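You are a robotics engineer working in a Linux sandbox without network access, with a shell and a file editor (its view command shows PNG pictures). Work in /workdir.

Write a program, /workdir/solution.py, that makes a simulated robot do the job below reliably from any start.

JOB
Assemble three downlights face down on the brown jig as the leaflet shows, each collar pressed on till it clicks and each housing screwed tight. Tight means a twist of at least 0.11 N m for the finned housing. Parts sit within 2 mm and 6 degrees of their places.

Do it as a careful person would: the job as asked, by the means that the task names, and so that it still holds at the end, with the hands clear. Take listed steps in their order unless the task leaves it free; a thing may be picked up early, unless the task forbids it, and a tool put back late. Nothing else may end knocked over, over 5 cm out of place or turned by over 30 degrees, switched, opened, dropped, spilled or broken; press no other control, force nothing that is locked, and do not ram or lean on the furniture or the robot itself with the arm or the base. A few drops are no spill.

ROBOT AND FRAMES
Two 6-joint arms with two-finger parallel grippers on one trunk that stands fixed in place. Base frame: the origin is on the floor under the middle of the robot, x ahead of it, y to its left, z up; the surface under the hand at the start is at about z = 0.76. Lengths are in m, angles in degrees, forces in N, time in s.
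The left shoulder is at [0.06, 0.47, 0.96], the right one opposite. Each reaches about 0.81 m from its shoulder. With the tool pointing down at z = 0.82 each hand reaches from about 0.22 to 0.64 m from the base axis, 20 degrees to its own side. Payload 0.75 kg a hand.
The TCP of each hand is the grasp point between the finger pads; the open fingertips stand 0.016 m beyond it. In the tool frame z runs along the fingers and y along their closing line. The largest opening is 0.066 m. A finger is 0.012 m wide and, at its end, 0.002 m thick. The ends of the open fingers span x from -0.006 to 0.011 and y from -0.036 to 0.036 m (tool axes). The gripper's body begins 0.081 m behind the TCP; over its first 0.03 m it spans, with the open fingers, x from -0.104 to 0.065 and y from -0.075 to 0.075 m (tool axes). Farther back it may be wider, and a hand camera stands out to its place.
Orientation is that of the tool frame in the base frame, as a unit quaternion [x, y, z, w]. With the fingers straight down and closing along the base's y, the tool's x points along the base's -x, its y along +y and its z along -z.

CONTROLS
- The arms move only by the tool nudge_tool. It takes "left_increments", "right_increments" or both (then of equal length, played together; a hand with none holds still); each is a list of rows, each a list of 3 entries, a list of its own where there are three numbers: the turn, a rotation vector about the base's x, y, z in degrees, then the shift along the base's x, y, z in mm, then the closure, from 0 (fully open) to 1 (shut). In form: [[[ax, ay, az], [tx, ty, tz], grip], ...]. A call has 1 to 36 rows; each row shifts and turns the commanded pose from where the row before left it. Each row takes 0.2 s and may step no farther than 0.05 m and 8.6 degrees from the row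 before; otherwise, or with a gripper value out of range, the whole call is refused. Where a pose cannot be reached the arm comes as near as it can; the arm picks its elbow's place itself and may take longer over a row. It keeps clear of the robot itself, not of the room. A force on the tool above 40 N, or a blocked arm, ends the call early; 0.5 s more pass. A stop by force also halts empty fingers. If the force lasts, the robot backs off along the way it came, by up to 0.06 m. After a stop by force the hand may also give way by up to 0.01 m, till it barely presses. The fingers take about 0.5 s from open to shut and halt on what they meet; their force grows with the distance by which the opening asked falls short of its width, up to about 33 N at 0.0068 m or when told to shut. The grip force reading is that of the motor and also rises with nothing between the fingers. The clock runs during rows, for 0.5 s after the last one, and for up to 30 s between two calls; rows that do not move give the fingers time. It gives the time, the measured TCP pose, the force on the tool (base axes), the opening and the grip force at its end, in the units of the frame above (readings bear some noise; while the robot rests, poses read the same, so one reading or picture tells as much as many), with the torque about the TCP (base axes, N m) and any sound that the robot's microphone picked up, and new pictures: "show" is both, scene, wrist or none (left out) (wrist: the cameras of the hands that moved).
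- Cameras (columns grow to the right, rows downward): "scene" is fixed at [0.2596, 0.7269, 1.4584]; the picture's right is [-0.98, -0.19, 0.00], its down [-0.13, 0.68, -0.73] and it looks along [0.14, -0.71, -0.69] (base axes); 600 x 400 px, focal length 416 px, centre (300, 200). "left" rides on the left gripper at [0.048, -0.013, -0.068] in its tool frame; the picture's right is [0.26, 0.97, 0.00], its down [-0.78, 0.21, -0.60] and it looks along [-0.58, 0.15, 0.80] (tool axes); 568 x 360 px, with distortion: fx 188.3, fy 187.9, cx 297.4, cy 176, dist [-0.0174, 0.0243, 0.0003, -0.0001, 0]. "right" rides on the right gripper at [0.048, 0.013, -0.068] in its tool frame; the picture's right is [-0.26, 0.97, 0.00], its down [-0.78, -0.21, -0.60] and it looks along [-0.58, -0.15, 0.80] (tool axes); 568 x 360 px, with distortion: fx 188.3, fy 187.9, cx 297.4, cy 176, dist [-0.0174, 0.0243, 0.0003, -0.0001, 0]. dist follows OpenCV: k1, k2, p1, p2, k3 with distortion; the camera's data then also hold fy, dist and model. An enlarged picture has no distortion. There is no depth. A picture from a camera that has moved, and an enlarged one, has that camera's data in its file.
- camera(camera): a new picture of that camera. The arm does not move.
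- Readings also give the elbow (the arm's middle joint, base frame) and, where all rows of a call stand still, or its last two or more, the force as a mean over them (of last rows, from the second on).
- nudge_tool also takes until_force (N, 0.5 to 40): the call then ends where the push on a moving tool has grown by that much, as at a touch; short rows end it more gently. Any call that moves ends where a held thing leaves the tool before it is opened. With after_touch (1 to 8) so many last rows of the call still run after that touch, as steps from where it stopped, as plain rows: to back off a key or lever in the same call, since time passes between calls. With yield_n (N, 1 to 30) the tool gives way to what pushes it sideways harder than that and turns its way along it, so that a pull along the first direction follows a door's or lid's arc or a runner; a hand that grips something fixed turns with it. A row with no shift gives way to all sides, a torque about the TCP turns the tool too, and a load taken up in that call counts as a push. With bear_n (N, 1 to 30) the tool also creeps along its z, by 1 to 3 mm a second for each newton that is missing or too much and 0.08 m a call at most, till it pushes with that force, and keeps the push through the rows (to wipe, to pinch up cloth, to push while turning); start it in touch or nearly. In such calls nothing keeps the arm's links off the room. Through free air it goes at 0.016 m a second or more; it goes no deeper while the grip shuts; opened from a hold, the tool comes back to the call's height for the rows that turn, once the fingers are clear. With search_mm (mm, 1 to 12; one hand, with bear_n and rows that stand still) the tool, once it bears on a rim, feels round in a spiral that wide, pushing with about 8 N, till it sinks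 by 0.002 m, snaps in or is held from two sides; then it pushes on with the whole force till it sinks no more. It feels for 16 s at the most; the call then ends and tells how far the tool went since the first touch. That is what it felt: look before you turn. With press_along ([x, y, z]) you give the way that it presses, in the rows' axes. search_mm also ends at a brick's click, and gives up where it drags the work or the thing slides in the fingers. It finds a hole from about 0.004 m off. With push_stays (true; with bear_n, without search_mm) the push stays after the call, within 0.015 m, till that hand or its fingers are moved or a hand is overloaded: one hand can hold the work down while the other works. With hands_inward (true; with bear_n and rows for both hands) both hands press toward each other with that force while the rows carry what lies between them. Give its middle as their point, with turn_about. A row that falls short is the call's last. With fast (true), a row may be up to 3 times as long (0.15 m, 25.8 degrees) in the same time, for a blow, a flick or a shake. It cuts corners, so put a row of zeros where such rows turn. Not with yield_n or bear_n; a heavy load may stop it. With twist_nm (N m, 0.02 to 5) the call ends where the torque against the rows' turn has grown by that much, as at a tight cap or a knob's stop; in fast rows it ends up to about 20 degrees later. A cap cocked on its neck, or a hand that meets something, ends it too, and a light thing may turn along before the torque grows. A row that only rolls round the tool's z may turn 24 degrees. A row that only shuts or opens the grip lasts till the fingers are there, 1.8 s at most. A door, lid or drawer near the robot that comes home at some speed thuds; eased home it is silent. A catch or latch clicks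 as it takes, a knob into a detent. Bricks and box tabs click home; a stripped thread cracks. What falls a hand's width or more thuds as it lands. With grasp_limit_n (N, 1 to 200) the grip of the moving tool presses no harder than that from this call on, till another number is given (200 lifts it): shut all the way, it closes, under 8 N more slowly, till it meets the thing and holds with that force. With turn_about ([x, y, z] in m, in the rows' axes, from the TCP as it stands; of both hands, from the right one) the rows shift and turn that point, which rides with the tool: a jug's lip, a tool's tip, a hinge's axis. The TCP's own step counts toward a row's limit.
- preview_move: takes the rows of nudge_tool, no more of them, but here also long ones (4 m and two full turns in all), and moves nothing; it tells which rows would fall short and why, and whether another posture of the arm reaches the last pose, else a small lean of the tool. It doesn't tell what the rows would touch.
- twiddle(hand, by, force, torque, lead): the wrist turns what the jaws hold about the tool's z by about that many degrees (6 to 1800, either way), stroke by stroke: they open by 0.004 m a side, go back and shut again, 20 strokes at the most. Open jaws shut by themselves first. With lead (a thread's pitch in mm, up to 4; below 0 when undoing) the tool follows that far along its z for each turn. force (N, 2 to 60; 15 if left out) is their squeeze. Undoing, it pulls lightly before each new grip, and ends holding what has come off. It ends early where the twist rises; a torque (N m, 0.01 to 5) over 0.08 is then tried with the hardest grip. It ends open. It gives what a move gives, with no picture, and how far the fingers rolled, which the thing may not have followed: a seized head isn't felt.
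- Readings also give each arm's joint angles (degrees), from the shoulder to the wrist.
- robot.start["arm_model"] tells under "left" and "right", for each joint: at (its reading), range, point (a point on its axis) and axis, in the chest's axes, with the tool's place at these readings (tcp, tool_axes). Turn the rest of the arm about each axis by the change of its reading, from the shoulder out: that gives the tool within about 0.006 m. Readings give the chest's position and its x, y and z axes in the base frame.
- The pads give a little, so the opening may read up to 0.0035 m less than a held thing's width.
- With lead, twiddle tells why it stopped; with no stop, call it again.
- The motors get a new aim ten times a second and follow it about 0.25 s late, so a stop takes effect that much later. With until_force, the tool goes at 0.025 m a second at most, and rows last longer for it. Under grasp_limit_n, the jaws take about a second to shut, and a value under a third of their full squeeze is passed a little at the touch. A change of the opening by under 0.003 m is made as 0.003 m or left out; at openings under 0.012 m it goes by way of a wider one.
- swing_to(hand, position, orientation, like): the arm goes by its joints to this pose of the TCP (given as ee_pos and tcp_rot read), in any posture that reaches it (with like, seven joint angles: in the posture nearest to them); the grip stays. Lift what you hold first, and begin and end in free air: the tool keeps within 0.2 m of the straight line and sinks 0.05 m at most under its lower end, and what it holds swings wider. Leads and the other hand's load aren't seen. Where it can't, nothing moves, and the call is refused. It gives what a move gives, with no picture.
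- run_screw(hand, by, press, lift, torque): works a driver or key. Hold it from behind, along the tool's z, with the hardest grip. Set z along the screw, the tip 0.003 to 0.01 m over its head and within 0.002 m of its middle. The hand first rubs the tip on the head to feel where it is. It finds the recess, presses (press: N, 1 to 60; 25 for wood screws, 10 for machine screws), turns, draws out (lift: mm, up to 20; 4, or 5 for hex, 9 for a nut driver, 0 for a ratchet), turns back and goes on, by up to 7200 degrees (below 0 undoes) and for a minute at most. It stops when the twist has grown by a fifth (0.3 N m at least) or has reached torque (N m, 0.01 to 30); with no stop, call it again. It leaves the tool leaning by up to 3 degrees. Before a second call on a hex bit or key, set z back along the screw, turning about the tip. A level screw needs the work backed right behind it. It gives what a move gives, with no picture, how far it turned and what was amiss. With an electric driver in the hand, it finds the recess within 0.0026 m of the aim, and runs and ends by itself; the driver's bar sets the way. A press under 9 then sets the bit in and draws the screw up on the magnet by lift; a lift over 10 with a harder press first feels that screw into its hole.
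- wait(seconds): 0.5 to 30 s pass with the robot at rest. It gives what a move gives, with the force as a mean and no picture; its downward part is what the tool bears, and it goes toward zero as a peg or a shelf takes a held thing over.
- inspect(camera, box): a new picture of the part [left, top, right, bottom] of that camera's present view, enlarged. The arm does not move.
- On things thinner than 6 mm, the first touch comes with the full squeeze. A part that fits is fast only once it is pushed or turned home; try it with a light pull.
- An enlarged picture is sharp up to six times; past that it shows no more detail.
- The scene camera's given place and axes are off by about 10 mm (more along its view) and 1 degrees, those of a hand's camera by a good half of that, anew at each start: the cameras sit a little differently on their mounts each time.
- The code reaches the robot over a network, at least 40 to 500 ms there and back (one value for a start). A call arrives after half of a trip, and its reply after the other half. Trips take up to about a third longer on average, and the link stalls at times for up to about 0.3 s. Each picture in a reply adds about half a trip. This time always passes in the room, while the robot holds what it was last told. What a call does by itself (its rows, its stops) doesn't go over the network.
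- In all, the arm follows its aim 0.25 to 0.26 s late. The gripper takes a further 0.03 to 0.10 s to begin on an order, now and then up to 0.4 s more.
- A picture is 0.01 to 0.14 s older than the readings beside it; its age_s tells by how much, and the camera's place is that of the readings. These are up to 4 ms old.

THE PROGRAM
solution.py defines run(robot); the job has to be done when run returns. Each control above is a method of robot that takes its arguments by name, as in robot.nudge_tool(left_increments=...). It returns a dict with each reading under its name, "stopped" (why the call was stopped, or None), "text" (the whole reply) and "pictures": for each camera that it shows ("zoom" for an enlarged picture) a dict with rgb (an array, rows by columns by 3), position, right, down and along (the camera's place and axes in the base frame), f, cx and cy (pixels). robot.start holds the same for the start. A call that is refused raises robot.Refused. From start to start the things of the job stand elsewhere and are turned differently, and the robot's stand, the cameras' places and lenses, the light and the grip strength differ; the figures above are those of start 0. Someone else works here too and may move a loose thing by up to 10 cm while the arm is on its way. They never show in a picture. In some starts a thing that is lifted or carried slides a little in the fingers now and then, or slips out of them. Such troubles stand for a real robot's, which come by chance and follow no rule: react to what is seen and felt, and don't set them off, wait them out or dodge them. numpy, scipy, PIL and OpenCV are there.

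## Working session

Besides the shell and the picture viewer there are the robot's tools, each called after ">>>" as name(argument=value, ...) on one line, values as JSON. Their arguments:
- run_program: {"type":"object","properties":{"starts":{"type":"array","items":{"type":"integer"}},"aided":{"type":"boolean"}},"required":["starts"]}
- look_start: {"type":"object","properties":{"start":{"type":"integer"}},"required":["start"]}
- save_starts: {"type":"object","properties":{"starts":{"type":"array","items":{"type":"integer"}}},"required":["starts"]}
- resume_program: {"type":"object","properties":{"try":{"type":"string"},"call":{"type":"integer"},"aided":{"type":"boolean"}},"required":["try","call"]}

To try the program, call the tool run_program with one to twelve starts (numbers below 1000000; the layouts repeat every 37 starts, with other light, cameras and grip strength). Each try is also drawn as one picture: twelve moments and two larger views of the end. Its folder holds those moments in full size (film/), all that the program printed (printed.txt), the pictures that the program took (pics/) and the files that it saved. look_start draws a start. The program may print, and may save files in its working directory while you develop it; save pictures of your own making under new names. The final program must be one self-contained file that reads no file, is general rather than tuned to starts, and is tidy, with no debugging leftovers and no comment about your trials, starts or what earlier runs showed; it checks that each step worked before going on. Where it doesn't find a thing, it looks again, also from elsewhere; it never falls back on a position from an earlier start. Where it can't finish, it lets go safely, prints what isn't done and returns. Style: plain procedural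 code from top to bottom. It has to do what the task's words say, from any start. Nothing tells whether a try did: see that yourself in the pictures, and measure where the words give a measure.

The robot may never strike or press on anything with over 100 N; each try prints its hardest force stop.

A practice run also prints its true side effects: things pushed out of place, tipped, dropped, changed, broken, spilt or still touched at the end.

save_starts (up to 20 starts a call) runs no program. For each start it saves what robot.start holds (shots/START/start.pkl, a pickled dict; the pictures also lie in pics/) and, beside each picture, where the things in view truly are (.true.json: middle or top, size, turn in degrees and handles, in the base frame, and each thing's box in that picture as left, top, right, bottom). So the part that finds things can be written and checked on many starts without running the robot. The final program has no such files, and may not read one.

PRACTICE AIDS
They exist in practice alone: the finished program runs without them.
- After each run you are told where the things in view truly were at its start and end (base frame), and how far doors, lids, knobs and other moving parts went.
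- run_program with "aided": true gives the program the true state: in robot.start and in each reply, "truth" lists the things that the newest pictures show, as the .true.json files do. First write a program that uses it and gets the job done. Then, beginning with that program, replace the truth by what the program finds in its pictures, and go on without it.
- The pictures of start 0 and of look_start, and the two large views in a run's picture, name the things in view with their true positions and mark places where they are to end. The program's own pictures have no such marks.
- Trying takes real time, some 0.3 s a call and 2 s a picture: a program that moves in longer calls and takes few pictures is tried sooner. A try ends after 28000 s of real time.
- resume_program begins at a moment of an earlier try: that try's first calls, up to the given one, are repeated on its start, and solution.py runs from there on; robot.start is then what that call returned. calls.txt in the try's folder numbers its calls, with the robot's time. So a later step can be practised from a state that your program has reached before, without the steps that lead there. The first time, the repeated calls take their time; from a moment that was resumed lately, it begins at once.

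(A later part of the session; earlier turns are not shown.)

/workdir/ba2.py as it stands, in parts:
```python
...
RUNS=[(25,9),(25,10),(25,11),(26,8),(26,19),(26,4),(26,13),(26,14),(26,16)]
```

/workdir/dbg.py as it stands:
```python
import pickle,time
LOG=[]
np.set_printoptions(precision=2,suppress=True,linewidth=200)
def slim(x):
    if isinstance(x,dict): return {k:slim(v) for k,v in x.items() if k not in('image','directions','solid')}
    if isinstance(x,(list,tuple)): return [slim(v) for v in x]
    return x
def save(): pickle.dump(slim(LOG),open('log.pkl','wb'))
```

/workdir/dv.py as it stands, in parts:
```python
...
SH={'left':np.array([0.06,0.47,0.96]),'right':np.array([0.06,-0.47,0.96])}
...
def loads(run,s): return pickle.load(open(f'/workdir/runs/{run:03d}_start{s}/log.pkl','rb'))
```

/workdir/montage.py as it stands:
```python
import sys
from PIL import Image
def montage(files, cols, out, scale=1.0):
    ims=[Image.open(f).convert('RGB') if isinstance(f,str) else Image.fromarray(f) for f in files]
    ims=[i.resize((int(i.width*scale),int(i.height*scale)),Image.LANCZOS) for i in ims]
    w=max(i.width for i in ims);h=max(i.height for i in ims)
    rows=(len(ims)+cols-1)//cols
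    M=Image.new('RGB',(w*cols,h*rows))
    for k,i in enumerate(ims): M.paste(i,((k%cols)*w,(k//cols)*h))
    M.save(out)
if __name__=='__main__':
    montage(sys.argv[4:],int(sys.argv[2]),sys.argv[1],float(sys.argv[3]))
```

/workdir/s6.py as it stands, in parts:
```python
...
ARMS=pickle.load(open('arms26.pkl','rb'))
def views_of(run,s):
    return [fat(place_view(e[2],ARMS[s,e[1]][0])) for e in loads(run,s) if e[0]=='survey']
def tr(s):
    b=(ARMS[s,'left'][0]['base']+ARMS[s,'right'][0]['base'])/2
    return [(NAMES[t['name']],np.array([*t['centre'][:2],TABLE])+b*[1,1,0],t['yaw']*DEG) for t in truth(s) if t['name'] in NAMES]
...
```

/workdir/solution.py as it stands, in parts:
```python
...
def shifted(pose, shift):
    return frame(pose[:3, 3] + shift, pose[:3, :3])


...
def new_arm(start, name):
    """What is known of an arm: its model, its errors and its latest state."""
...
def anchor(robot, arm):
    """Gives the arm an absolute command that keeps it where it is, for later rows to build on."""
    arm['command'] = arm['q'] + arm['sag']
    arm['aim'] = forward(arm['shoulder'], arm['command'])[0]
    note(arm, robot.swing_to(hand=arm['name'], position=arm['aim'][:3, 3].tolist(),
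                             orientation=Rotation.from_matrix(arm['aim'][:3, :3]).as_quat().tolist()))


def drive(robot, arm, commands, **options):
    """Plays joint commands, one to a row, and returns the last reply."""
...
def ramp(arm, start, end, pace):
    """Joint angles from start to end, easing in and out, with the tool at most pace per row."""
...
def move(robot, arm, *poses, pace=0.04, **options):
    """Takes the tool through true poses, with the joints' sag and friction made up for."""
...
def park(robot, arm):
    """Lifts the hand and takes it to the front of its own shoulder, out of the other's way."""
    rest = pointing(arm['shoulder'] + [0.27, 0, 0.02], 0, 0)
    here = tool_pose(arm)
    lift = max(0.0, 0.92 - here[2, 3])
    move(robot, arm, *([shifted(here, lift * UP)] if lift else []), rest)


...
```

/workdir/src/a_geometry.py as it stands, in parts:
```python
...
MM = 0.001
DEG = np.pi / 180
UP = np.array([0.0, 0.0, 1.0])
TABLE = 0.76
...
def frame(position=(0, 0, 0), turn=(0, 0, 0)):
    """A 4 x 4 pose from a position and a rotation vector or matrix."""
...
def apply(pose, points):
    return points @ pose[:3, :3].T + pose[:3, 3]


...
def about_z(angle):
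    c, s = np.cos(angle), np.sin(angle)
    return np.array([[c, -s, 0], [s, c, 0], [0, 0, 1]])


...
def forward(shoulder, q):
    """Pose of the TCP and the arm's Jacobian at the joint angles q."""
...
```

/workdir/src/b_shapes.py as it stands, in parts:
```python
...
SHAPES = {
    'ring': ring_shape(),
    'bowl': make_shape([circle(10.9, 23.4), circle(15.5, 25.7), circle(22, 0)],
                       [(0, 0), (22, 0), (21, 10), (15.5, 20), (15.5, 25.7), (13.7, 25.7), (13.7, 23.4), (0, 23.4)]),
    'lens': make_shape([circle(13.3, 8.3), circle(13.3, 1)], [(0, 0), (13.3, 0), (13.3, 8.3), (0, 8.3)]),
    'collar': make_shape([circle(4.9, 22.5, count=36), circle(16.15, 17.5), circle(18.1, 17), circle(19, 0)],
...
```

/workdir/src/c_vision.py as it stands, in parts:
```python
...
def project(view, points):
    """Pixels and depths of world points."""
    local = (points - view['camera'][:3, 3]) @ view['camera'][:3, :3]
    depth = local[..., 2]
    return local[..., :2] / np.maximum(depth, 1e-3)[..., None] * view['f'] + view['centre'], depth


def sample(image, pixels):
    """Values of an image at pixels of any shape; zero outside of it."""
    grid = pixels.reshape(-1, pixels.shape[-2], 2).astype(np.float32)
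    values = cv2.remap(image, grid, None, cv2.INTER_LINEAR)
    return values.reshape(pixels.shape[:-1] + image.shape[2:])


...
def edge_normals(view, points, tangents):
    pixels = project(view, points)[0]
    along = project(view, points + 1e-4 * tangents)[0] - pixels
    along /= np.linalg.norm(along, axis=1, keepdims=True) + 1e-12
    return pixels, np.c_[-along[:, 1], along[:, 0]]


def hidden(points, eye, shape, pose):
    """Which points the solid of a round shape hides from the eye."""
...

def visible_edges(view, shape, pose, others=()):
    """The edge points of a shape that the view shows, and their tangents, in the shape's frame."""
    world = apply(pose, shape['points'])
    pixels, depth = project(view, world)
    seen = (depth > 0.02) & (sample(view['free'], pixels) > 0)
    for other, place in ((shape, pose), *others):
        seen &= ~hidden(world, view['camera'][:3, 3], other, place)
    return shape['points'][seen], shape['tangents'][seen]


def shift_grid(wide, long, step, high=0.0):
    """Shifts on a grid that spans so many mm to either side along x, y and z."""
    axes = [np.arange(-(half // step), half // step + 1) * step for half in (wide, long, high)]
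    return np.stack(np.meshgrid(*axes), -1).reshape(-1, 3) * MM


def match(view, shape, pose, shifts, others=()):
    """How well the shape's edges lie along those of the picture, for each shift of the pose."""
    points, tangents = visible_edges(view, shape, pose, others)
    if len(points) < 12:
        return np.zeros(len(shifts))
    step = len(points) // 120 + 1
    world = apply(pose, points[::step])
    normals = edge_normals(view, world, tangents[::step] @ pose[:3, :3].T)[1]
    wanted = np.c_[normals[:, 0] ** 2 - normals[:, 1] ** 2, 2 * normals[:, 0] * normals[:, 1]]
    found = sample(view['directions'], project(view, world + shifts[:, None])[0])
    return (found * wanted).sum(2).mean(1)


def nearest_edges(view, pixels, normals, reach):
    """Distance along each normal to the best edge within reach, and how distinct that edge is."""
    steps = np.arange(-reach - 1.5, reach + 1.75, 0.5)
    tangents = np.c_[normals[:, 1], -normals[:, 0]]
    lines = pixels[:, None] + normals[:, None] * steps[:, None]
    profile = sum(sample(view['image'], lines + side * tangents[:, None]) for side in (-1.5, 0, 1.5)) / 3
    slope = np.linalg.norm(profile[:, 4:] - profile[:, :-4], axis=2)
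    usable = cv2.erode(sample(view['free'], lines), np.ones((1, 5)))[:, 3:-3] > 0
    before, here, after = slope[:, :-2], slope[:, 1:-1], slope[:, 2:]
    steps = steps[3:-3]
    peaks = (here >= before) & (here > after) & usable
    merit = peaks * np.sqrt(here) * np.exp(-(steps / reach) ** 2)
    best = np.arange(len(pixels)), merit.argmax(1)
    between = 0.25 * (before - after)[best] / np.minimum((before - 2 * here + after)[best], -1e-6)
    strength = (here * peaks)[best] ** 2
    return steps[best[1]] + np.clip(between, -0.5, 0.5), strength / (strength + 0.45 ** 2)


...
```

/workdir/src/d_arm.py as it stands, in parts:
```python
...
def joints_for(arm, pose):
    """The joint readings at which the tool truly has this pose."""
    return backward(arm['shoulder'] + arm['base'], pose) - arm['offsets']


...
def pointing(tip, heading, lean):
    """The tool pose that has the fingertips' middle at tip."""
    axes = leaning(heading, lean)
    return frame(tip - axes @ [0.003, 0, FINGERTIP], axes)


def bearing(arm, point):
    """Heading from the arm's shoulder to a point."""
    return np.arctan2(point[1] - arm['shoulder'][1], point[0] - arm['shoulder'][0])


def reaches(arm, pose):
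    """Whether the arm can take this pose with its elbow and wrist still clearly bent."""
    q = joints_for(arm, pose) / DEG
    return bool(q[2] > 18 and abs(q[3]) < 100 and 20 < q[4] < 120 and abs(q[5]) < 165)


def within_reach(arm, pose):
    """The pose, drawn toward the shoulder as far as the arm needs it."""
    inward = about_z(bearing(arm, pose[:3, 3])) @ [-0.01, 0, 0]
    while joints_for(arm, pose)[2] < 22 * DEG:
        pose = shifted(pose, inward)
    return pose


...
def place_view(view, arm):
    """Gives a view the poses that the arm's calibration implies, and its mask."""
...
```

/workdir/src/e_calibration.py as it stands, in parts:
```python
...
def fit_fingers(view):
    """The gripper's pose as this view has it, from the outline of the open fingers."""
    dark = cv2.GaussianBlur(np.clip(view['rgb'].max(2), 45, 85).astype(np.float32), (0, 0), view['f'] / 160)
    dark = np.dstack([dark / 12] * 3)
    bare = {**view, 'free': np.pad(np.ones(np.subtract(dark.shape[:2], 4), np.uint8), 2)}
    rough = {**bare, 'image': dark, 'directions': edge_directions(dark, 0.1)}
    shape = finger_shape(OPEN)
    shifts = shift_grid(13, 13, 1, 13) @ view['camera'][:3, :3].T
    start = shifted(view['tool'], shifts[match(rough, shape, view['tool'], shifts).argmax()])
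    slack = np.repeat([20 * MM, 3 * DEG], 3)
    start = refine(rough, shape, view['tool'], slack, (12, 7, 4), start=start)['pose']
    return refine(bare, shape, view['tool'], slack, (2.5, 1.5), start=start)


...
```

View /workdir/v/a.png

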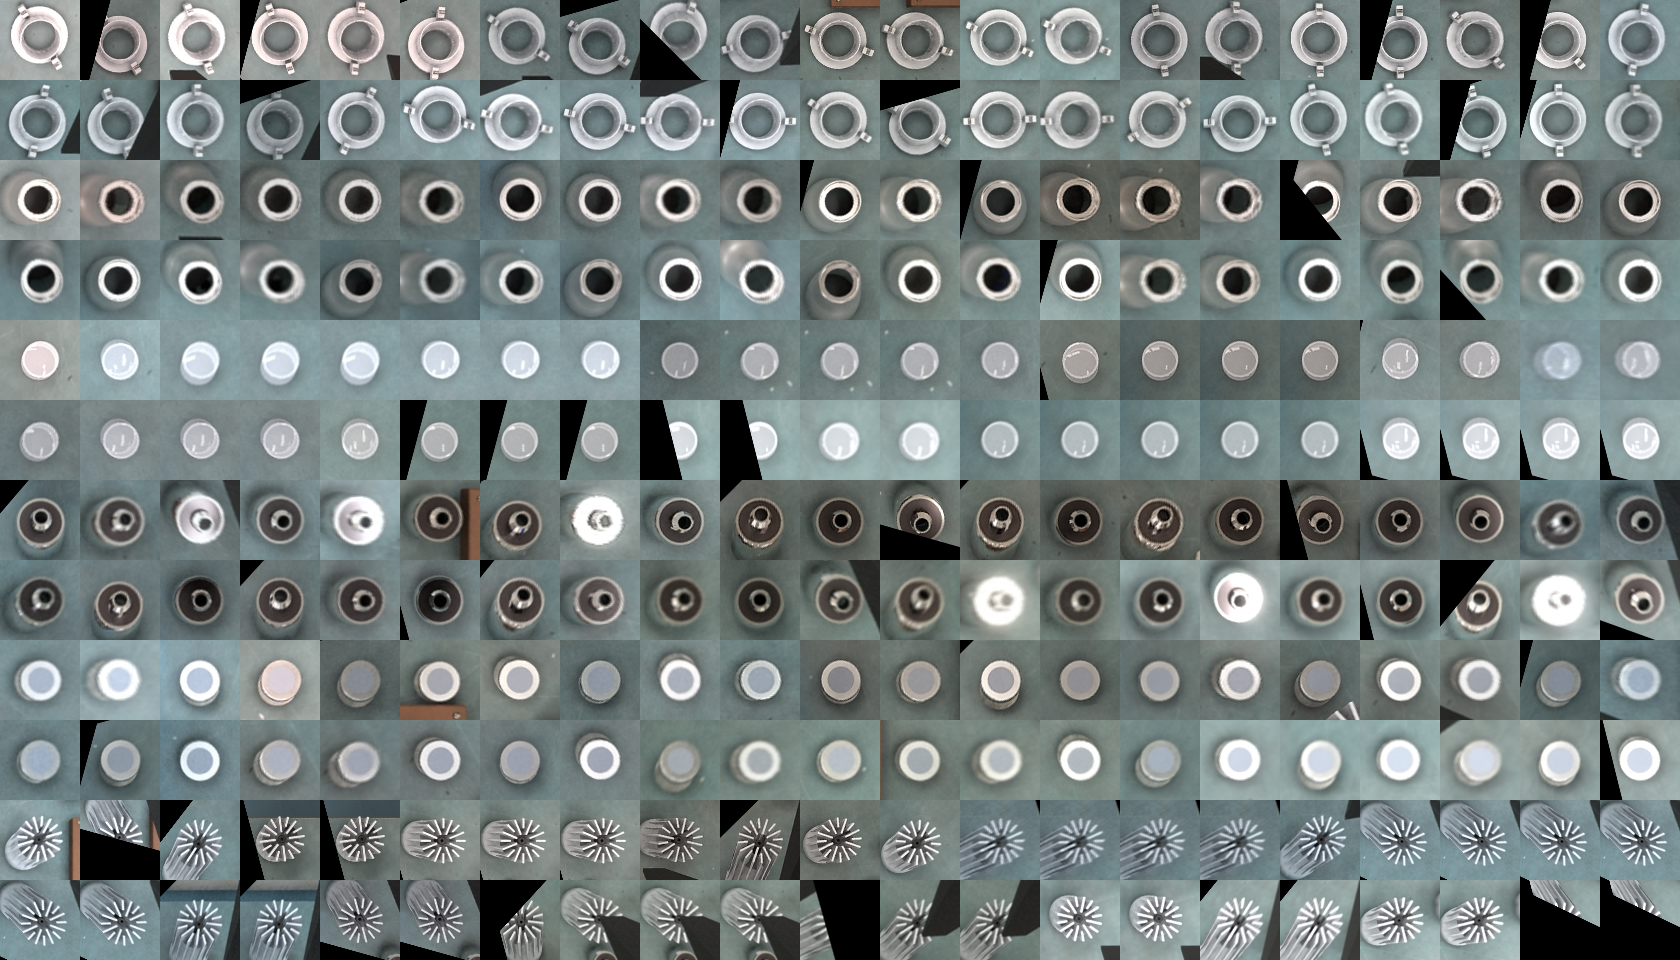

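```bash
cd /workdir && python - <<'E'
s=open('src/c_vision.py').read()
old=s[s.index("def visible_edges"):s.index("def shift_grid")]
new='''def exposed_edges(view, shape, pose, others=()):
    """The edge points of a shape that no solid hides, and their tangents, in the shape's frame."""
    world = apply(pose, shape['points'])
    seen = project(view, world)[1] > 0.02
    for other, place in ((shape, pose), *others):
        seen &= ~hidden(world, view['camera'][:3, 3], other, place)
    return shape['points'][seen], shape['tangents'][seen]


def visible_edges(view, shape, pose, others=()):
    """Those exposed edge points that lie in the free part of the picture."""
    points, tangents = exposed_edges(view, shape, pose, others)
    seen = sample(view['free'], project(view, apply(pose, points))[0]) > 0 if len(points) else []
    return points[seen], tangents[seen]


'''
s=s.replace(old,new)
old=s[s.index("def match"):s.index("def nearest_edges")]
new='''def match(view, shape, pose, shifts, others=()):
    """For each shift of the pose: how well the shape's edges lie along the picture's, and the share in view."""
    points, tangents = exposed_edges(view, shape, pose, others)
    if len(points) < 12:
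        return np.zeros((2, len(shifts)))
    some = np.linspace(0, len(points) - 1, min(len(points), 101)).astype(int)
    world = apply(pose, points[some])
    normals = edge_normals(view, world, tangents[some] @ pose[:3, :3].T)[1]
    wanted = np.c_[normals[:, 0] ** 2 - normals[:, 1] ** 2, 2 * normals[:, 0] * normals[:, 1]]
    pixels = project(view, world + shifts[:, None])[0]
    free = sample(view['free'], pixels)
    agreement = ((sample(view['directions'], pixels) * wanted).sum(2) * free).mean(1)
    return agreement / (0.2 + 0.8 * free.mean(1)), free.mean(1)


'''
s=s.replace(old,new)
open('src/c_vision.py','w').write(s)
s=open('src/e_calibration.py').read()
s=s.replace("shifts[match(rough, shape, view['tool'], shifts).argmax()]","shifts[match(rough, shape, view['tool'], shifts)[0].argmax()]")
open('src/e_calibration.py','w').write(s)
E
cat > s8.py <<'E'
from s6 import *
TOP={'ring':13,'bowl':25,'lens':8,'collar':19,'led':9.4,'housing':62}
RAD={'ring':35.5,'bowl':22,'lens':13.3,'collar':19,'led':14.7,'housing':28.5}
def candidates(view,kind):
    tiles=np.r_[view['camera'][:2,3],TABLE]+shift_grid(320,320,40)
    tiles=tiles[(abs(tiles[:,0]-0.49)<0.29)&(np.linalg.norm(tiles-view['camera'][:3,3],axis=1)<0.44)]
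    busy=cv2.blur((np.linalg.norm(view['directions'],axis=2)>0.7)*view['free'].astype('f4'),(41,41))
    tiles=tiles[sample(busy,project(view,tiles+TOP[kind]*MM*UP)[0])>0.03]
    shifts=shift_grid(20,20,2); out=[]
    for t in tiles:
        sc=match(view,SHAPES[kind],frame(t),shifts)[0]
        if sc.max()>0.45: out.append((sc.max(),t+shifts[sc.argmax()]))
    return out
def assess(views,kind,place):
    shifts=shift_grid(4,4,1); S=[];W=[];P=[]
    for v in views:
        d=np.linalg.norm(v['camera'][:3,3]-place)
        if d>0.46 or sample(v['free'],project(v,place[None]+TOP[kind]*MM*UP)[0])[0]==0: continue
        sc,seen=match(v,SHAPES[kind],frame(place),shifts); k=sc.argmax()
        S.append(sc[k]); W.append(seen[k]**4*(0.3/d)**3); P.append(place+shifts[k])
    if sum(W)<1e-3: return 0,place,0
    return np.dot(S,W)/(sum(W)+0.02),np.average(P,0,W),sum(W)
if __name__=='__main__':
  res={}
  for run,s in RUNS:
    t=time.time(); V=views_of(run,s); T=tr(s); jig=ARMS[s,'left'][1]
    for kind in SHAPES:
        C=sorted([c for v in V for c in candidates(v,kind)],key=lambda c:-c[0]); done=[]; A=[]
        for sc,p in C:
            if all(np.linalg.norm(p-d)>0.005 for d in done): done.append(p); A.append(assess(V,kind,p))
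        A.sort(key=lambda a:-a[0]); K=[]
        for a in A:
            if all(np.linalg.norm(a[1]-k[1])>0.02 for k in K): K.append(a)
        def lab(p):
            d=[np.linalg.norm(p-t[1]) for t in T]; k=np.argmin(d)
            if d[k]<0.04: return T[k][0][:3]+('' if d[k]<0.008 else '~')
            return 'JIG' if (abs(p-jig[:3,3])[:2]<[0.07,0.18]).all() else f'({p[0]-jig[0,3]:.2f},{p[1]-jig[1,3]:.2f})'
        res[s,kind]=[(k[0],k[1],k[2],lab(k[1])) for k in K]
    print(s,time.time()-t)
  pickle.dump(res,open('res8.pkl','wb'))
  for kind in SHAPES:
    for run,s in RUNS:
        R=res[s,kind]; own=[r for r in R if r[3]==kind[:3]]; oth=[r for r in R if r[3]!=kind[:3] and (kind not in('lens','led','collar') or not r[3].startswith(('rin','bow','hou','JIG')))]
        print(kind,s,' '.join(f'{r[0]:.2f}' for r in own),'|',' '.join(f'{r[0]:.2f}{r[3]}' for r in oth[:(9 if kind=='lens' else 4)] if kind!='lens' or r[3][0]=='('))
E
time python s8.py
```

```text
9 21.575188398361206
10 17.541089296340942
11 19.45445704460144
8 21.68437933921814
19 23.56031823158264
4 22.694392204284668
13 23.23705530166626
14 22.95593810081482
16 20.826937437057495
ring 9 0.75 0.72 0.69 | 0.53bow 0.51JIG 0.48JIG 0.47JIG
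ring 10 0.70 0.66 0.00 | 0.45JIG 0.43bow 0.38hou 0.26(0.22,0.00)
ring 11 0.73 0.73 0.55 | 0.50col 0.48JIG 0.47bow 0.46bow
ring 8 0.72 0.72 0.72 | 0.49bow 0.48JIG 0.46bow 0.46bow
ring 19 0.71 0.71 0.70 | 0.49(-0.08,-0.23) 0.48bow 0.47JIG 0.46col
ring 4 0.72 0.70 0.67 | 0.49JIG 0.44bow 0.44col 0.41bow
ring 13 0.80 0.75 0.72 | 0.48bow 0.48col 0.47bow 0.47JIG
ring 14 0.76 0.71 0.71 | 0.48JIG 0.47bow 0.45col 0.44JIG
ring 16 0.79 0.73 0.72 | 0.51col 0.51col 0.50JIG 0.48bow~
bowl 9 0.96 0.88 0.87 | 0.79col 0.72col 0.71led 0.67col
bowl 10 0.91 0.86 0.86 | 0.83col 0.76col 0.68col 0.68led
bowl 11 0.93 0.93 0.84 | 0.74col 0.72col 0.71led~ 0.70col
bowl 8 0.95 0.93 0.91 | 0.73led 0.73col 0.73col 0.71rin
bowl 19 0.91 0.88 0.87 | 0.77col 0.77col 0.76led 0.74led~
bowl 4 0.93 0.88 0.86 | 0.76col 0.76col 0.69rin~ 0.68col
bowl 13 0.93 0.92 0.86 | 0.76col 0.73col 0.71col 0.61rin~
bowl 14 0.92 0.88 0.86 | 0.80col 0.78col 0.74col 0.63led
bowl 16 0.91 0.90 0.89 | 0.83col 0.77col 0.65col~ 0.63led
lens 9 0.96 0.96 | 0.89(0.10,0.01) 0.55(0.13,0.55) 0.46(0.15,0.53)
lens 10 0.97 | 0.96(-0.15,-0.10) 0.95(-0.16,-0.01) 0.55(0.30,0.20)
lens 11 0.97 0.97 | 0.96(0.10,0.11) 0.50(0.22,0.09) 0.37(0.20,-0.28)
lens 8 0.96 0.95 | 0.97(-0.20,-0.15) 0.54(0.06,0.75) 0.52(0.13,0.55)
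lens 19 0.95 0.94 0.00 | 0.77(-0.08,-0.23) 0.58(0.22,0.08) 0.52(0.21,0.19) 0.49(0.12,0.57)
lens 4 0.93 | 0.95(0.09,-0.12) 0.94(0.10,0.38) 0.43(0.30,0.13)
lens 13 0.96 0.96 | 0.95(0.09,-0.06) 0.52(0.23,0.27) 0.44(0.18,0.19)
lens 14 0.95 | 0.96(-0.19,-0.18) 0.95(-0.13,-0.02) 0.49(0.27,0.15)
lens 16 0.97 0.94 | 0.47(0.20,0.11) 0.45(0.13,0.55) 0.43(0.12,0.57)
collar 9 0.83 0.82 0.82 | 0.67led 0.66led 0.62led 0.56(0.09,0.01)
collar 10 0.81 0.80 0.58 | 0.64led 0.61led 0.56led 0.52(0.22,0.08)
collar 11 0.90 0.84 0.83 | 0.63led~ 0.60led 0.53(0.21,0.09) 0.49led
collar 8 0.84 0.84 0.79 | 0.64led 0.63led 0.56led 0.42(0.24,0.11)
collar 19 0.87 0.81 | 0.87(-0.08,-0.23) 0.71led 0.66led 0.60led
collar 4 0.86 0.82 0.79 | 0.62led 0.56led 0.55led 0.44(0.08,-0.12)
collar 13 0.87 0.86 0.84 | 0.64led 0.63led 0.62led 0.45len
collar 14 0.85 0.80 0.78 | 0.63led 0.61led 0.59led 0.45(-0.19,-0.17)
collar 16 0.89 0.83 0.78 | 0.68led 0.68led~ 0.61led~ 0.47(0.21,0.18)
led 9 0.95 0.92 0.91 | 0.76col 0.74len 0.73len 0.68col~
led 10 0.93 0.92 0.92 | 0.86col~ 0.80col~ 0.76len 0.68(-0.16,-0.01)
led 11 0.92 0.90 0.88 | 0.83col 0.76len 0.72len 0.70col
led 8 0.95 0.91 0.89 | 0.71col 0.68len 0.68col 0.66(-0.20,-0.15)
led 19 0.94 0.93 0.91 | 0.81(-0.08,-0.23) 0.78col 0.77col 0.68len
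led 4 0.96 0.90 0.88 | 0.70col 0.69(0.10,0.38) 0.68col~ 0.68(0.09,-0.12)
led 13 0.94 0.89 0.87 | 0.76col 0.75col 0.74col~ 0.72len
led 14 0.94 0.91 0.87 | 0.75col~ 0.74col~ 0.74(-0.19,-0.18) 0.68col~
led 16 0.92 0.92 0.91 | 0.89col 0.75len 0.70col 0.68len
housing 9 0.74 0.73 | 0.75(-0.07,-0.31) 0.27col
housing 10 0.75 0.69 | 0.14rin 0.00hou~ 0.00rin
housing 11 0.75 0.61 | 0.60(0.21,-0.26) 0.24bow
housing 8 0.76 0.74 | 0.75(0.12,-0.18)
housing 19 0.75 0.69 | 0.75(0.10,-0.07) 0.19JIG
housing 4 0.75 0.74 | 0.72hou~
housing 13 0.76 | 0.81(-0.08,-0.37)
housing 14 0.71 0.68 | 
housing 16 0.75 0.70 | 0.57(0.24,-0.27)
real	3m14.119s
user	3m12.429s
sys	0m0.180s
```

```bash
cd /workdir && cat > s9.py <<'E'
from s6 import *
def fake(arm,pose,box=(117,0,477,228)):
    sc=568/(box[2]-box[0])
    v=dict(rgb=np.zeros((357,568,3),'u1'),f=188*sc,centre=np.array([297-box[0],176-box[1]])*sc,q=joints_for(arm,pose))
    return place_view(v,arm)
def viewpoint(arm,place,turn=0.0):
    heading=bearing(arm,place)/2+turn
    for lean in np.arange(0,36,5)*DEG:
        tip=place+about_z(heading)@[0.02-0.27*np.tan(lean+0.2)+0.03+0.06*np.sin(lean),0,0.19]
        pose=pointing(tip,heading,lean)
        if reaches(arm,pose): return pose
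    return within_reach(arm,pose)
X,Y=np.meshgrid(np.arange(0.22,0.77,0.005),np.arange(-0.56,0.56,0.005),indexing='ij')
ims=[]
for s in (8,13,16,11):
  jig=ARMS[s,'left'][1]; row=[]
  for z in (0.77,0.82):
    cov=np.zeros(X.shape); P=np.dstack([X,Y+jig[1,3],np.full(X.shape,z)])
    for y in jig[1,3]+np.arange(-2.5,3)*0.18:
        arm=ARMS[s,'left' if y>0 else 'right'][0]
        for x in (0.28,0.41,0.54,0.67):
            pose=viewpoint(arm,np.array([x,y,TABLE])); v=fake(arm,pose)
            if s==16 and z==0.77: print(round(x,2),round(y,2),apply(pose,np.array([0,0,.016])).round(2),np.arccos(-pose[2,2])/DEG//1)
            ok=np.min([sample(v['free'],project(v,P+d)[0]) for d in ([.02,0,0],[-.02,0,0],[0,.02,0],[0,-.02,0])],0)
            d=np.linalg.norm(P-v['camera'][:3,3],axis=2); cov+=ok*(d<0.42)
    row.append(cv2.resize(np.clip(cov*60,0,255).astype('u1'),None,fx=2,fy=2)); print(s,z,(cov==0).mean().round(3),(cov==1).mean().round(3))
  ims.append(np.vstack(row))
cv2.imwrite('v/a.png',np.hstack(ims))
E
time python s9.py
```

```text
8 0.77 0.005 0.107
8 0.82 0.025 0.229
13 0.77 0.002 0.097
13 0.82 0.023 0.217
0.28 -0.48 [ 0.28 -0.48  0.95] 0.0
0.41 -0.48 [ 0.41 -0.48  0.95] 0.0
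0.54 -0.48 [ 0.54 -0.48  0.95] 0.0
0.67 -0.48 [ 0.63 -0.48  0.95] 10.0
0.28 -0.3 [ 0.28 -0.3   0.95] 0.0
0.41 -0.3 [ 0.41 -0.3   0.95] 0.0
0.54 -0.3 [ 0.54 -0.3   0.95] 0.0
0.67 -0.3 [ 0.63 -0.31  0.95] 10.0
0.28 -0.12 [ 0.28 -0.12  0.95] 0.0
0.41 -0.12 [ 0.41 -0.12  0.95] 0.0
0.54 -0.12 [ 0.52 -0.13  0.95] 4.0
0.67 -0.12 [ 0.58 -0.15  0.95] 20.0
0.28 0.06 [0.28 0.06 0.95] 0.0
0.41 0.06 [0.41 0.06 0.95] 0.0
0.54 0.06 [0.5  0.07 0.95] 10.0
0.67 0.06 [0.55 0.09 0.95] 25.0
0.28 0.24 [0.28 0.24 0.95] 0.0
0.41 0.24 [0.41 0.24 0.95] 0.0
0.54 0.24 [0.54 0.24 0.95] 0.0
0.67 0.24 [0.61 0.25 0.95] 15.0
0.28 0.42 [0.28 0.42 0.95] 0.0
0.41 0.42 [0.41 0.42 0.95] 0.0
0.54 0.42 [0.54 0.42 0.95] 0.0
0.67 0.42 [0.63 0.42 0.95] 10.0
16 0.77 0.006 0.098
16 0.82 0.027 0.223
11 0.77 0.008 0.11
11 0.82 0.035 0.241
real	0m1.777s
user	0m1.529s
sys	0m0.349s
```

```bash
cd /workdir && cat > s10.py <<'E'
from s6 import *
X,Y=np.meshgrid(np.arange(0.88,0.16,-0.002),np.arange(0.6,-0.6,-0.002),indexing='ij')
ims=[]
for run,s in RUNS:
    V=views_of(run,s); jig=ARMS[s,'left'][1]
    P=np.dstack([X,Y+jig[1,3],np.full(X.shape,TABLE)]); im=np.zeros(X.shape+(3,),'u1'); best=np.full(X.shape,9.)
    for v in V:
        px,dep=project(v,P); d=np.linalg.norm(P-v['camera'][:3,3],axis=2); ok=(sample(v['free'],px)>0)&(dep>0.02)&(d<best)
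        im[ok]=sample(v['rgb'],px)[ok]; best[ok]=d[ok]
    for dx in(0.1,0.2): im[int((0.88-jig[0,3]-dx)/0.002),::4]=(255,0,0)
    im[::4,::50]=(255,255,0)
    ims.append(im)
montage(ims,3,'v/a.png')
E
time python s10.py
```

```text
real	0m6.002s
user	0m6.000s
sys	0m0.313s
```

View /workdir/v/a.png

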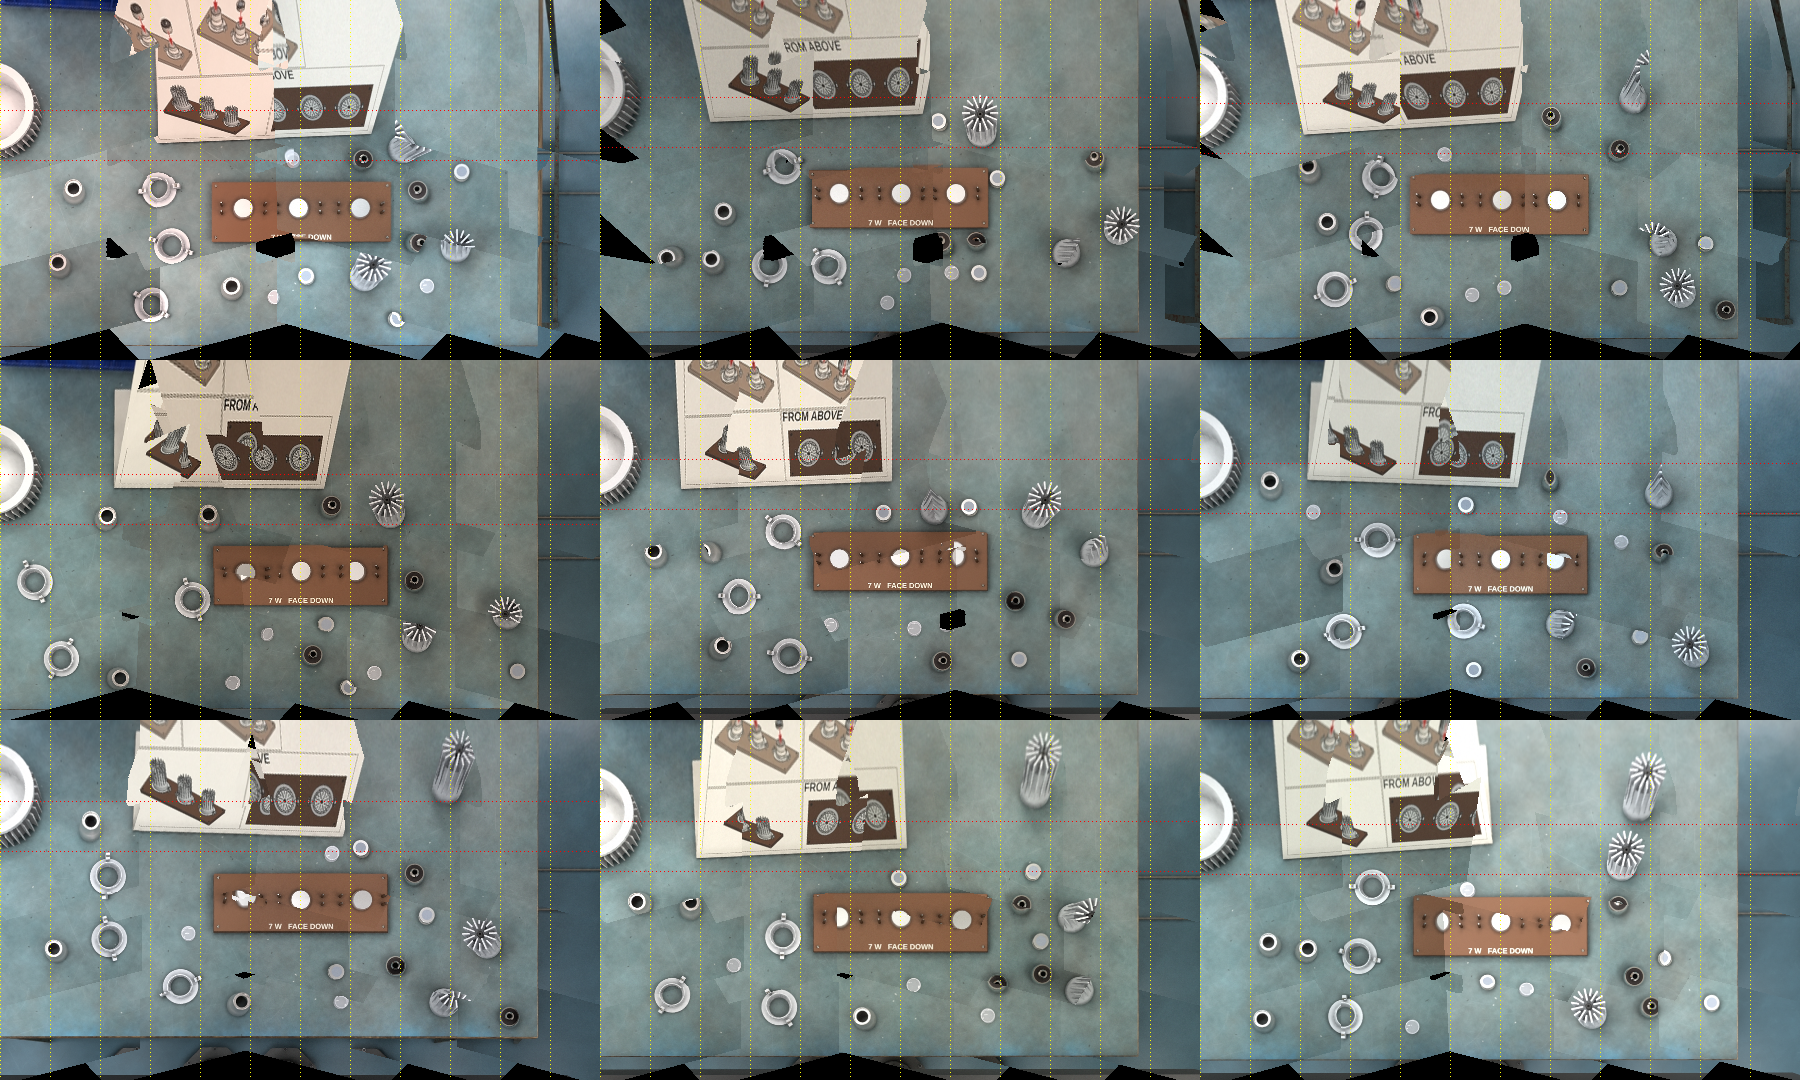

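```bash
cd /workdir && cat > exp.py <<'E'
def glide(robot,arm,goal,pace,hold,tag):
    here=arm['q']; step=goal-here
    way=np.sign(step)*(abs(step)>0.02*DEG)
    lead=arm['sag']+way*arm['play']
    drive(robot,arm,[q+lead for q in [here]+ramp(arm,here,goal,pace)+[goal]*hold]+[goal+arm['sag']])
    LOG.append((tag,arm['name'],here,goal,lead,way,arm['q'],hold,pace))
def run(robot):
  try:
    rng=np.random.default_rng(0)
    arms={n:new_arm(robot.start,n) for n in ('left','right')}
    for a in arms.values(): anchor(robot,a); park(robot,a)
    for a in arms.values():
        a['play']=np.array([0.13,0.79,0.3,0.17,0.13,0.15])*DEG
        for D,lean,turn in ((0.5,5,20),(0.6,18,-15),(0.68,30,0)):
            h=-a['side']*40*DEG
            tip=np.r_[a['shoulder'][:2]+D*np.array([np.cos(h),np.sin(h)]),0.87]
            pose=pointing(tip,h+turn*DEG,lean*DEG)
            move(robot,a,shifted(pose,0.04*UP))
            for k in range(6):
                hold,pace=((1,0.004),(3,0.004),(3,0.002))[k%3]
                glide(robot,a,joints_for(a,shifted(pose,0.02*UP)),0.01,hold,'up')
                for z in (0.008,0.004,-0.006):
                    glide(robot,a,joints_for(a,shifted(pose,np.r_[rng.normal(0,0.0007,2),z])),pace,hold,'g')
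            move(robot,a,shifted(pose,0.04*UP))
        park(robot,a)
  finally:
    save()
E
cat src/*.py dbg.py exp.py > solution.py && python -c "import solution"
```

```text
(no output)
```

>>> run_program(starts=[8,16])

```text
start 8: the program ran to its end; ended at 449 s after 162 calls; force stops 0; side effects: none; picture: runs/027_start8/film.png
truly, at the start (base frame, m): trim ring middle [0.303, 0.252, 0.766], turned 151.0 degrees; small bowl middle [0.58, 0.166, 0.773], turned -121.0 degrees; spot lens middle [0.35, -0.158, 0.765], turned -90.0 degrees; led module middle [0.244, -0.317, 0.765], turned -109.0 degrees; trim ring middle [0.418, -0.009, 0.766], turned 21.0 degrees; small bowl middle [0.263, 0.139, 0.773], turned -94.0 degrees; led module middle [0.37, -0.274, 0.765], turned 12.0 degrees; trim ring middle [0.456, 0.305, 0.766], turned -156.0 degrees; small bowl middle [0.575, -0.041, 0.773], turned 16.0 degrees; spot lens middle [0.253, -0.087, 0.765], turned -138.0 degrees; led module middle [0.276, -0.658, 0.765], turned 138.0 degrees; small collar middle [0.305, -0.246, 0.771], turned -27.0 degrees; finned housing middle [0.388, -0.637, 0.791], turned -55.0 degrees; small collar middle [0.452, -0.45, 0.771], turned -65.0 degrees; finned housing middle [0.342, -0.457, 0.791], turned 131.0 degrees; small collar middle [0.599, -0.282, 0.771], turned -104.0 degrees
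truly, at the end (base frame, m): trim ring middle [0.303, 0.252, 0.766], turned 151.0 degrees; small bowl middle [0.58, 0.166, 0.773], turned -121.0 degrees; spot lens middle [0.35, -0.158, 0.765], turned -90.0 degrees; led module middle [0.244, -0.317, 0.765], turned -109.0 degrees; trim ring middle [0.418, -0.009, 0.766], turned 21.0 degrees; small bowl middle [0.263, 0.139, 0.773], turned -94.0 degrees; spot lens middle [0.273, -0.374, 0.765], turned -87.0 degrees; led module middle [0.37, -0.274, 0.765], turned 12.0 degrees; trim ring middle [0.456, 0.305, 0.766], turned -156.0 degrees; small bowl middle [0.575, -0.041, 0.773], turned 16.0 degrees; spot lens middle [0.253, -0.087, 0.765], turned -138.0 degrees; led module middle [0.276, -0.658, 0.765], turned 138.0 degrees; small collar middle [0.305, -0.246, 0.771], turned -27.0 degrees; finned housing middle [0.388, -0.637, 0.791], turned -55.0 degrees; small collar middle [0.452, -0.45, 0.771], turned -65.0 degrees; finned housing middle [0.342, -0.457, 0.791], turned 131.0 degrees

start 16: the program ran to its end; ended at 439 s after 162 calls; force stops 0; side effects: none; picture: runs/027_start16/film.png
truly, at the start (base frame, m): trim ring middle [0.287, 0.285, 0.766], turned -2.0 degrees; small bowl middle [0.277, 0.446, 0.773], turned -34.0 degrees; spot lens middle [0.342, -0.076, 0.765], turned 160.0 degrees; led module middle [0.356, 0.001, 0.765], turned -42.0 degrees; trim ring middle [0.408, 0.257, 0.766], turned -103.0 degrees; small bowl middle [0.417, 0.363, 0.773], turned -85.0 degrees; led module middle [0.311, -0.447, 0.765], turned 128.0 degrees; trim ring middle [0.545, 0.23, 0.766], turned 89.0 degrees; small bowl middle [0.429, 0.435, 0.773], turned 77.0 degrees; spot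 lens middle [0.266, 0.152, 0.765], turned -67.0 degrees; led module middle [0.402, -0.354, 0.765], turned 43.0 degrees; small collar middle [0.303, -0.32, 0.771], turned 126.0 degrees; finned housing middle [0.291, -0.208, 0.791], turned -145.0 degrees; small collar middle [0.367, -0.289, 0.771], turned -174.0 degrees; finned housing middle [0.586, -0.266, 0.791], turned -126.0 degrees; small collar middle [0.506, -0.259, 0.771], turned -4.0 degrees
truly, at the end (base frame, m): trim ring middle [0.287, 0.285, 0.766], turned -2.0 degrees; small bowl middle [0.277, 0.446, 0.773], turned -34.0 degrees; spot lens middle [0.342, -0.076, 0.765], turned 160.0 degrees; led module middle [0.356, 0.001, 0.765], turned -42.0 degrees; trim ring middle [0.408, 0.257, 0.766], turned -103.0 degrees; small bowl middle [0.417, 0.363, 0.773], turned -85.0 degrees; led module middle [0.311, -0.447, 0.765], turned 128.0 degrees; trim ring middle [0.545, 0.23, 0.766], turned 89.0 degrees; small bowl middle [0.429, 0.435, 0.773], turned 77.0 degrees; led module middle [0.402, -0.354, 0.765], turned 43.0 degrees; small collar middle [0.303, -0.32, 0.771], turned 126.0 degrees; finned housing middle [0.291, -0.208, 0.791], turned -145.0 degrees; small collar middle [0.367, -0.289, 0.771], turned -174.0 degrees; finned housing middle [0.586, -0.266, 0.791], turned -126.0 degrees; small collar middle [0.506, -0.259, 0.771], turned -4.0 degrees; finned housing middle [0.702, -0.298, 0.791], turned 42.0 degrees
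```

```bash
cd /workdir && cat > s11.py <<'E'
from dv import *
np.set_printoptions(precision=2,suppress=True,linewidth=200,formatter={'float':lambda x:f'{x:5.2f}'})
L=[e for e in loads(27,16) if e[0] in('g','up') and e[1]=='left']
for e in L[24:48]:
    tag,n,here,goal,lead,way,q,hold,pace=e
    J=forward(SH[n],q)[1]
    print(f'{tag:2s}',hold,pace,'step',(goal-here)/DEG,'lag',(goal+lead-q)/DEG,'err',(J@(q-goal))[:3]/MM)
E
python s11.py
```

```text
up 1 0.01 step [-0.04  0.91  1.98 -0.02 -3.18  0.38] lag [-0.01 -0.65  0.09 -0.02 -0.38  0.24] err [-0.93 -0.83 -1.86]
g  1 0.004 step [ 0.08  0.24  1.59 -0.11 -2.08  0.26] lag [ 0.23 -0.29 -0.11 -0.08 -0.37  0.10] err [-1.30 -0.64  0.74]
g  1 0.004 step [ 0.26  0.34  0.31  0.00 -0.72  0.20] lag [ 0.20 -0.70  0.11 -0.10 -0.39  0.15] err [-0.47 -0.20 -2.26]
g  1 0.004 step [-0.02 -0.01  1.60 -0.17 -1.89  0.10] lag [ 0.06 -1.22  0.38 -0.36 -0.69  0.23] err [-0.70 -1.37  1.86]
up 3 0.01 step [ 0.16 -1.01 -2.84  0.06  3.76 -0.45] lag [ 0.20 -2.27 -0.89  0.10  0.20 -0.06] err [-0.91  0.07 -4.24]
g  3 0.004 step [ 0.18  0.37  0.90 -0.20 -1.60  0.41] lag [ 0.22 -0.34 -0.21 -0.22 -0.17  0.24] err [-0.84 -0.36 -0.24]
g  3 0.004 step [-0.02  0.24  0.30 -0.05 -0.58  0.04] lag [-0.17 -0.78  0.10 -0.11 -0.26  0.13] err [ 0.23  0.11 -2.93]
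g  3 0.004 step [ 0.15  0.10  1.25 -0.09 -1.57  0.38] lag [ 0.15 -0.40 -0.36 -0.26 -0.10  0.12] err [-0.72  0.66 -1.66]
up 3 0.01 step [-0.16 -1.28 -3.00  0.19  4.08 -0.70] lag [-0.09 -2.57 -0.20 -0.03 -0.50 -0.05] err [-0.27  0.44 -3.83]
g  3 0.002 step [ 0.20  0.08  1.57 -0.35 -2.29  0.48] lag [ 0.22 -0.67  0.22 -0.33 -0.62  0.10] err [-0.68 -0.09 -1.51]
g  3 0.002 step [-0.13  0.02  0.54 -0.12 -0.96 -0.22] lag [-0.22 -1.15  0.05 -0.07 -0.46 -0.37] err [ 0.17  0.66  0.86]
g  3 0.002 step [ 0.00  0.35  1.49 -0.03 -1.92  0.08] lag [ 0.03 -0.60  0.13 -0.32 -0.48  0.23] err [-0.16  0.28 -1.18]
up 1 0.01 step [-0.01 -1.43 -2.63  0.09  3.77 -0.43] lag [-0.03 -2.29 -0.71  0.08 -0.11 -0.26] err [-0.40  1.07 -3.63]
g  1 0.004 step [-0.07  0.04  1.66 -0.18 -2.18  0.08] lag [-0.04 -0.45 -0.07 -0.20 -0.29  0.22] err [-0.82 -0.43 -0.63]
g  1 0.004 step [ 0.19  0.36  0.02 -0.08 -0.49  0.23] lag [ 0.29 -0.07 -0.32 -0.25 -0.21  0.19] err [-1.47 -0.62  1.88]
g  1 0.004 step [ 0.00  0.82  0.81 -0.12 -1.54  0.05] lag [-0.02 -0.40 -0.28 -0.09 -0.12  0.01] err [-0.55  0.34 -1.13]
up 3 0.01 step [ 0.08 -1.21 -3.07  0.28  4.16 -0.50] lag [ 0.13 -2.37 -0.69  0.24  0.20 -0.18] err [-0.09 -0.12 -4.04]
g  3 0.004 step [-0.09  0.24  1.15  0.00 -1.65  0.08] lag [-0.16 -0.25 -0.27  0.01 -0.35 -0.10] err [-0.72  0.95  0.26]
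g  3 0.004 step [ 0.11  0.59 -0.22 -0.06 -0.53 -0.05] lag [ 0.23 -0.29 -0.82 -0.11 -0.18 -0.04] err [-1.09 -0.61  0.30]
g  3 0.004 step [ 0.04  0.46  1.17 -0.03 -1.63  0.25] lag [ 0.11 -0.47  0.14 -0.09 -0.28  0.08] err [ 0.51 -0.41  0.57]
up 3 0.01 step [-0.02 -1.43 -2.35  0.30  3.86 -0.52] lag [-0.05 -2.31 -0.30 -0.02 -0.38 -0.08] err [-0.42 -0.12 -1.60]
g  3 0.002 step [ 0.23  0.31  1.54 -0.33 -2.20  0.44] lag [ 0.16 -0.68 -0.50 -0.16  0.16 -0.01] err [-0.97  0.41 -5.14]
g  3 0.002 step [-0.22  0.18 -0.49  0.07 -0.04 -0.39] lag [-0.11 -0.58 -0.53  0.08 -0.17 -0.23] err [ 0.42 -0.23 -1.07]
g  3 0.002 step [ 0.16 -0.01  1.77 -0.24 -1.74  0.29] lag [ 0.19 -1.21 -0.10 -0.25 -0.29  0.06] err [-0.62 -0.05 -0.48]
```

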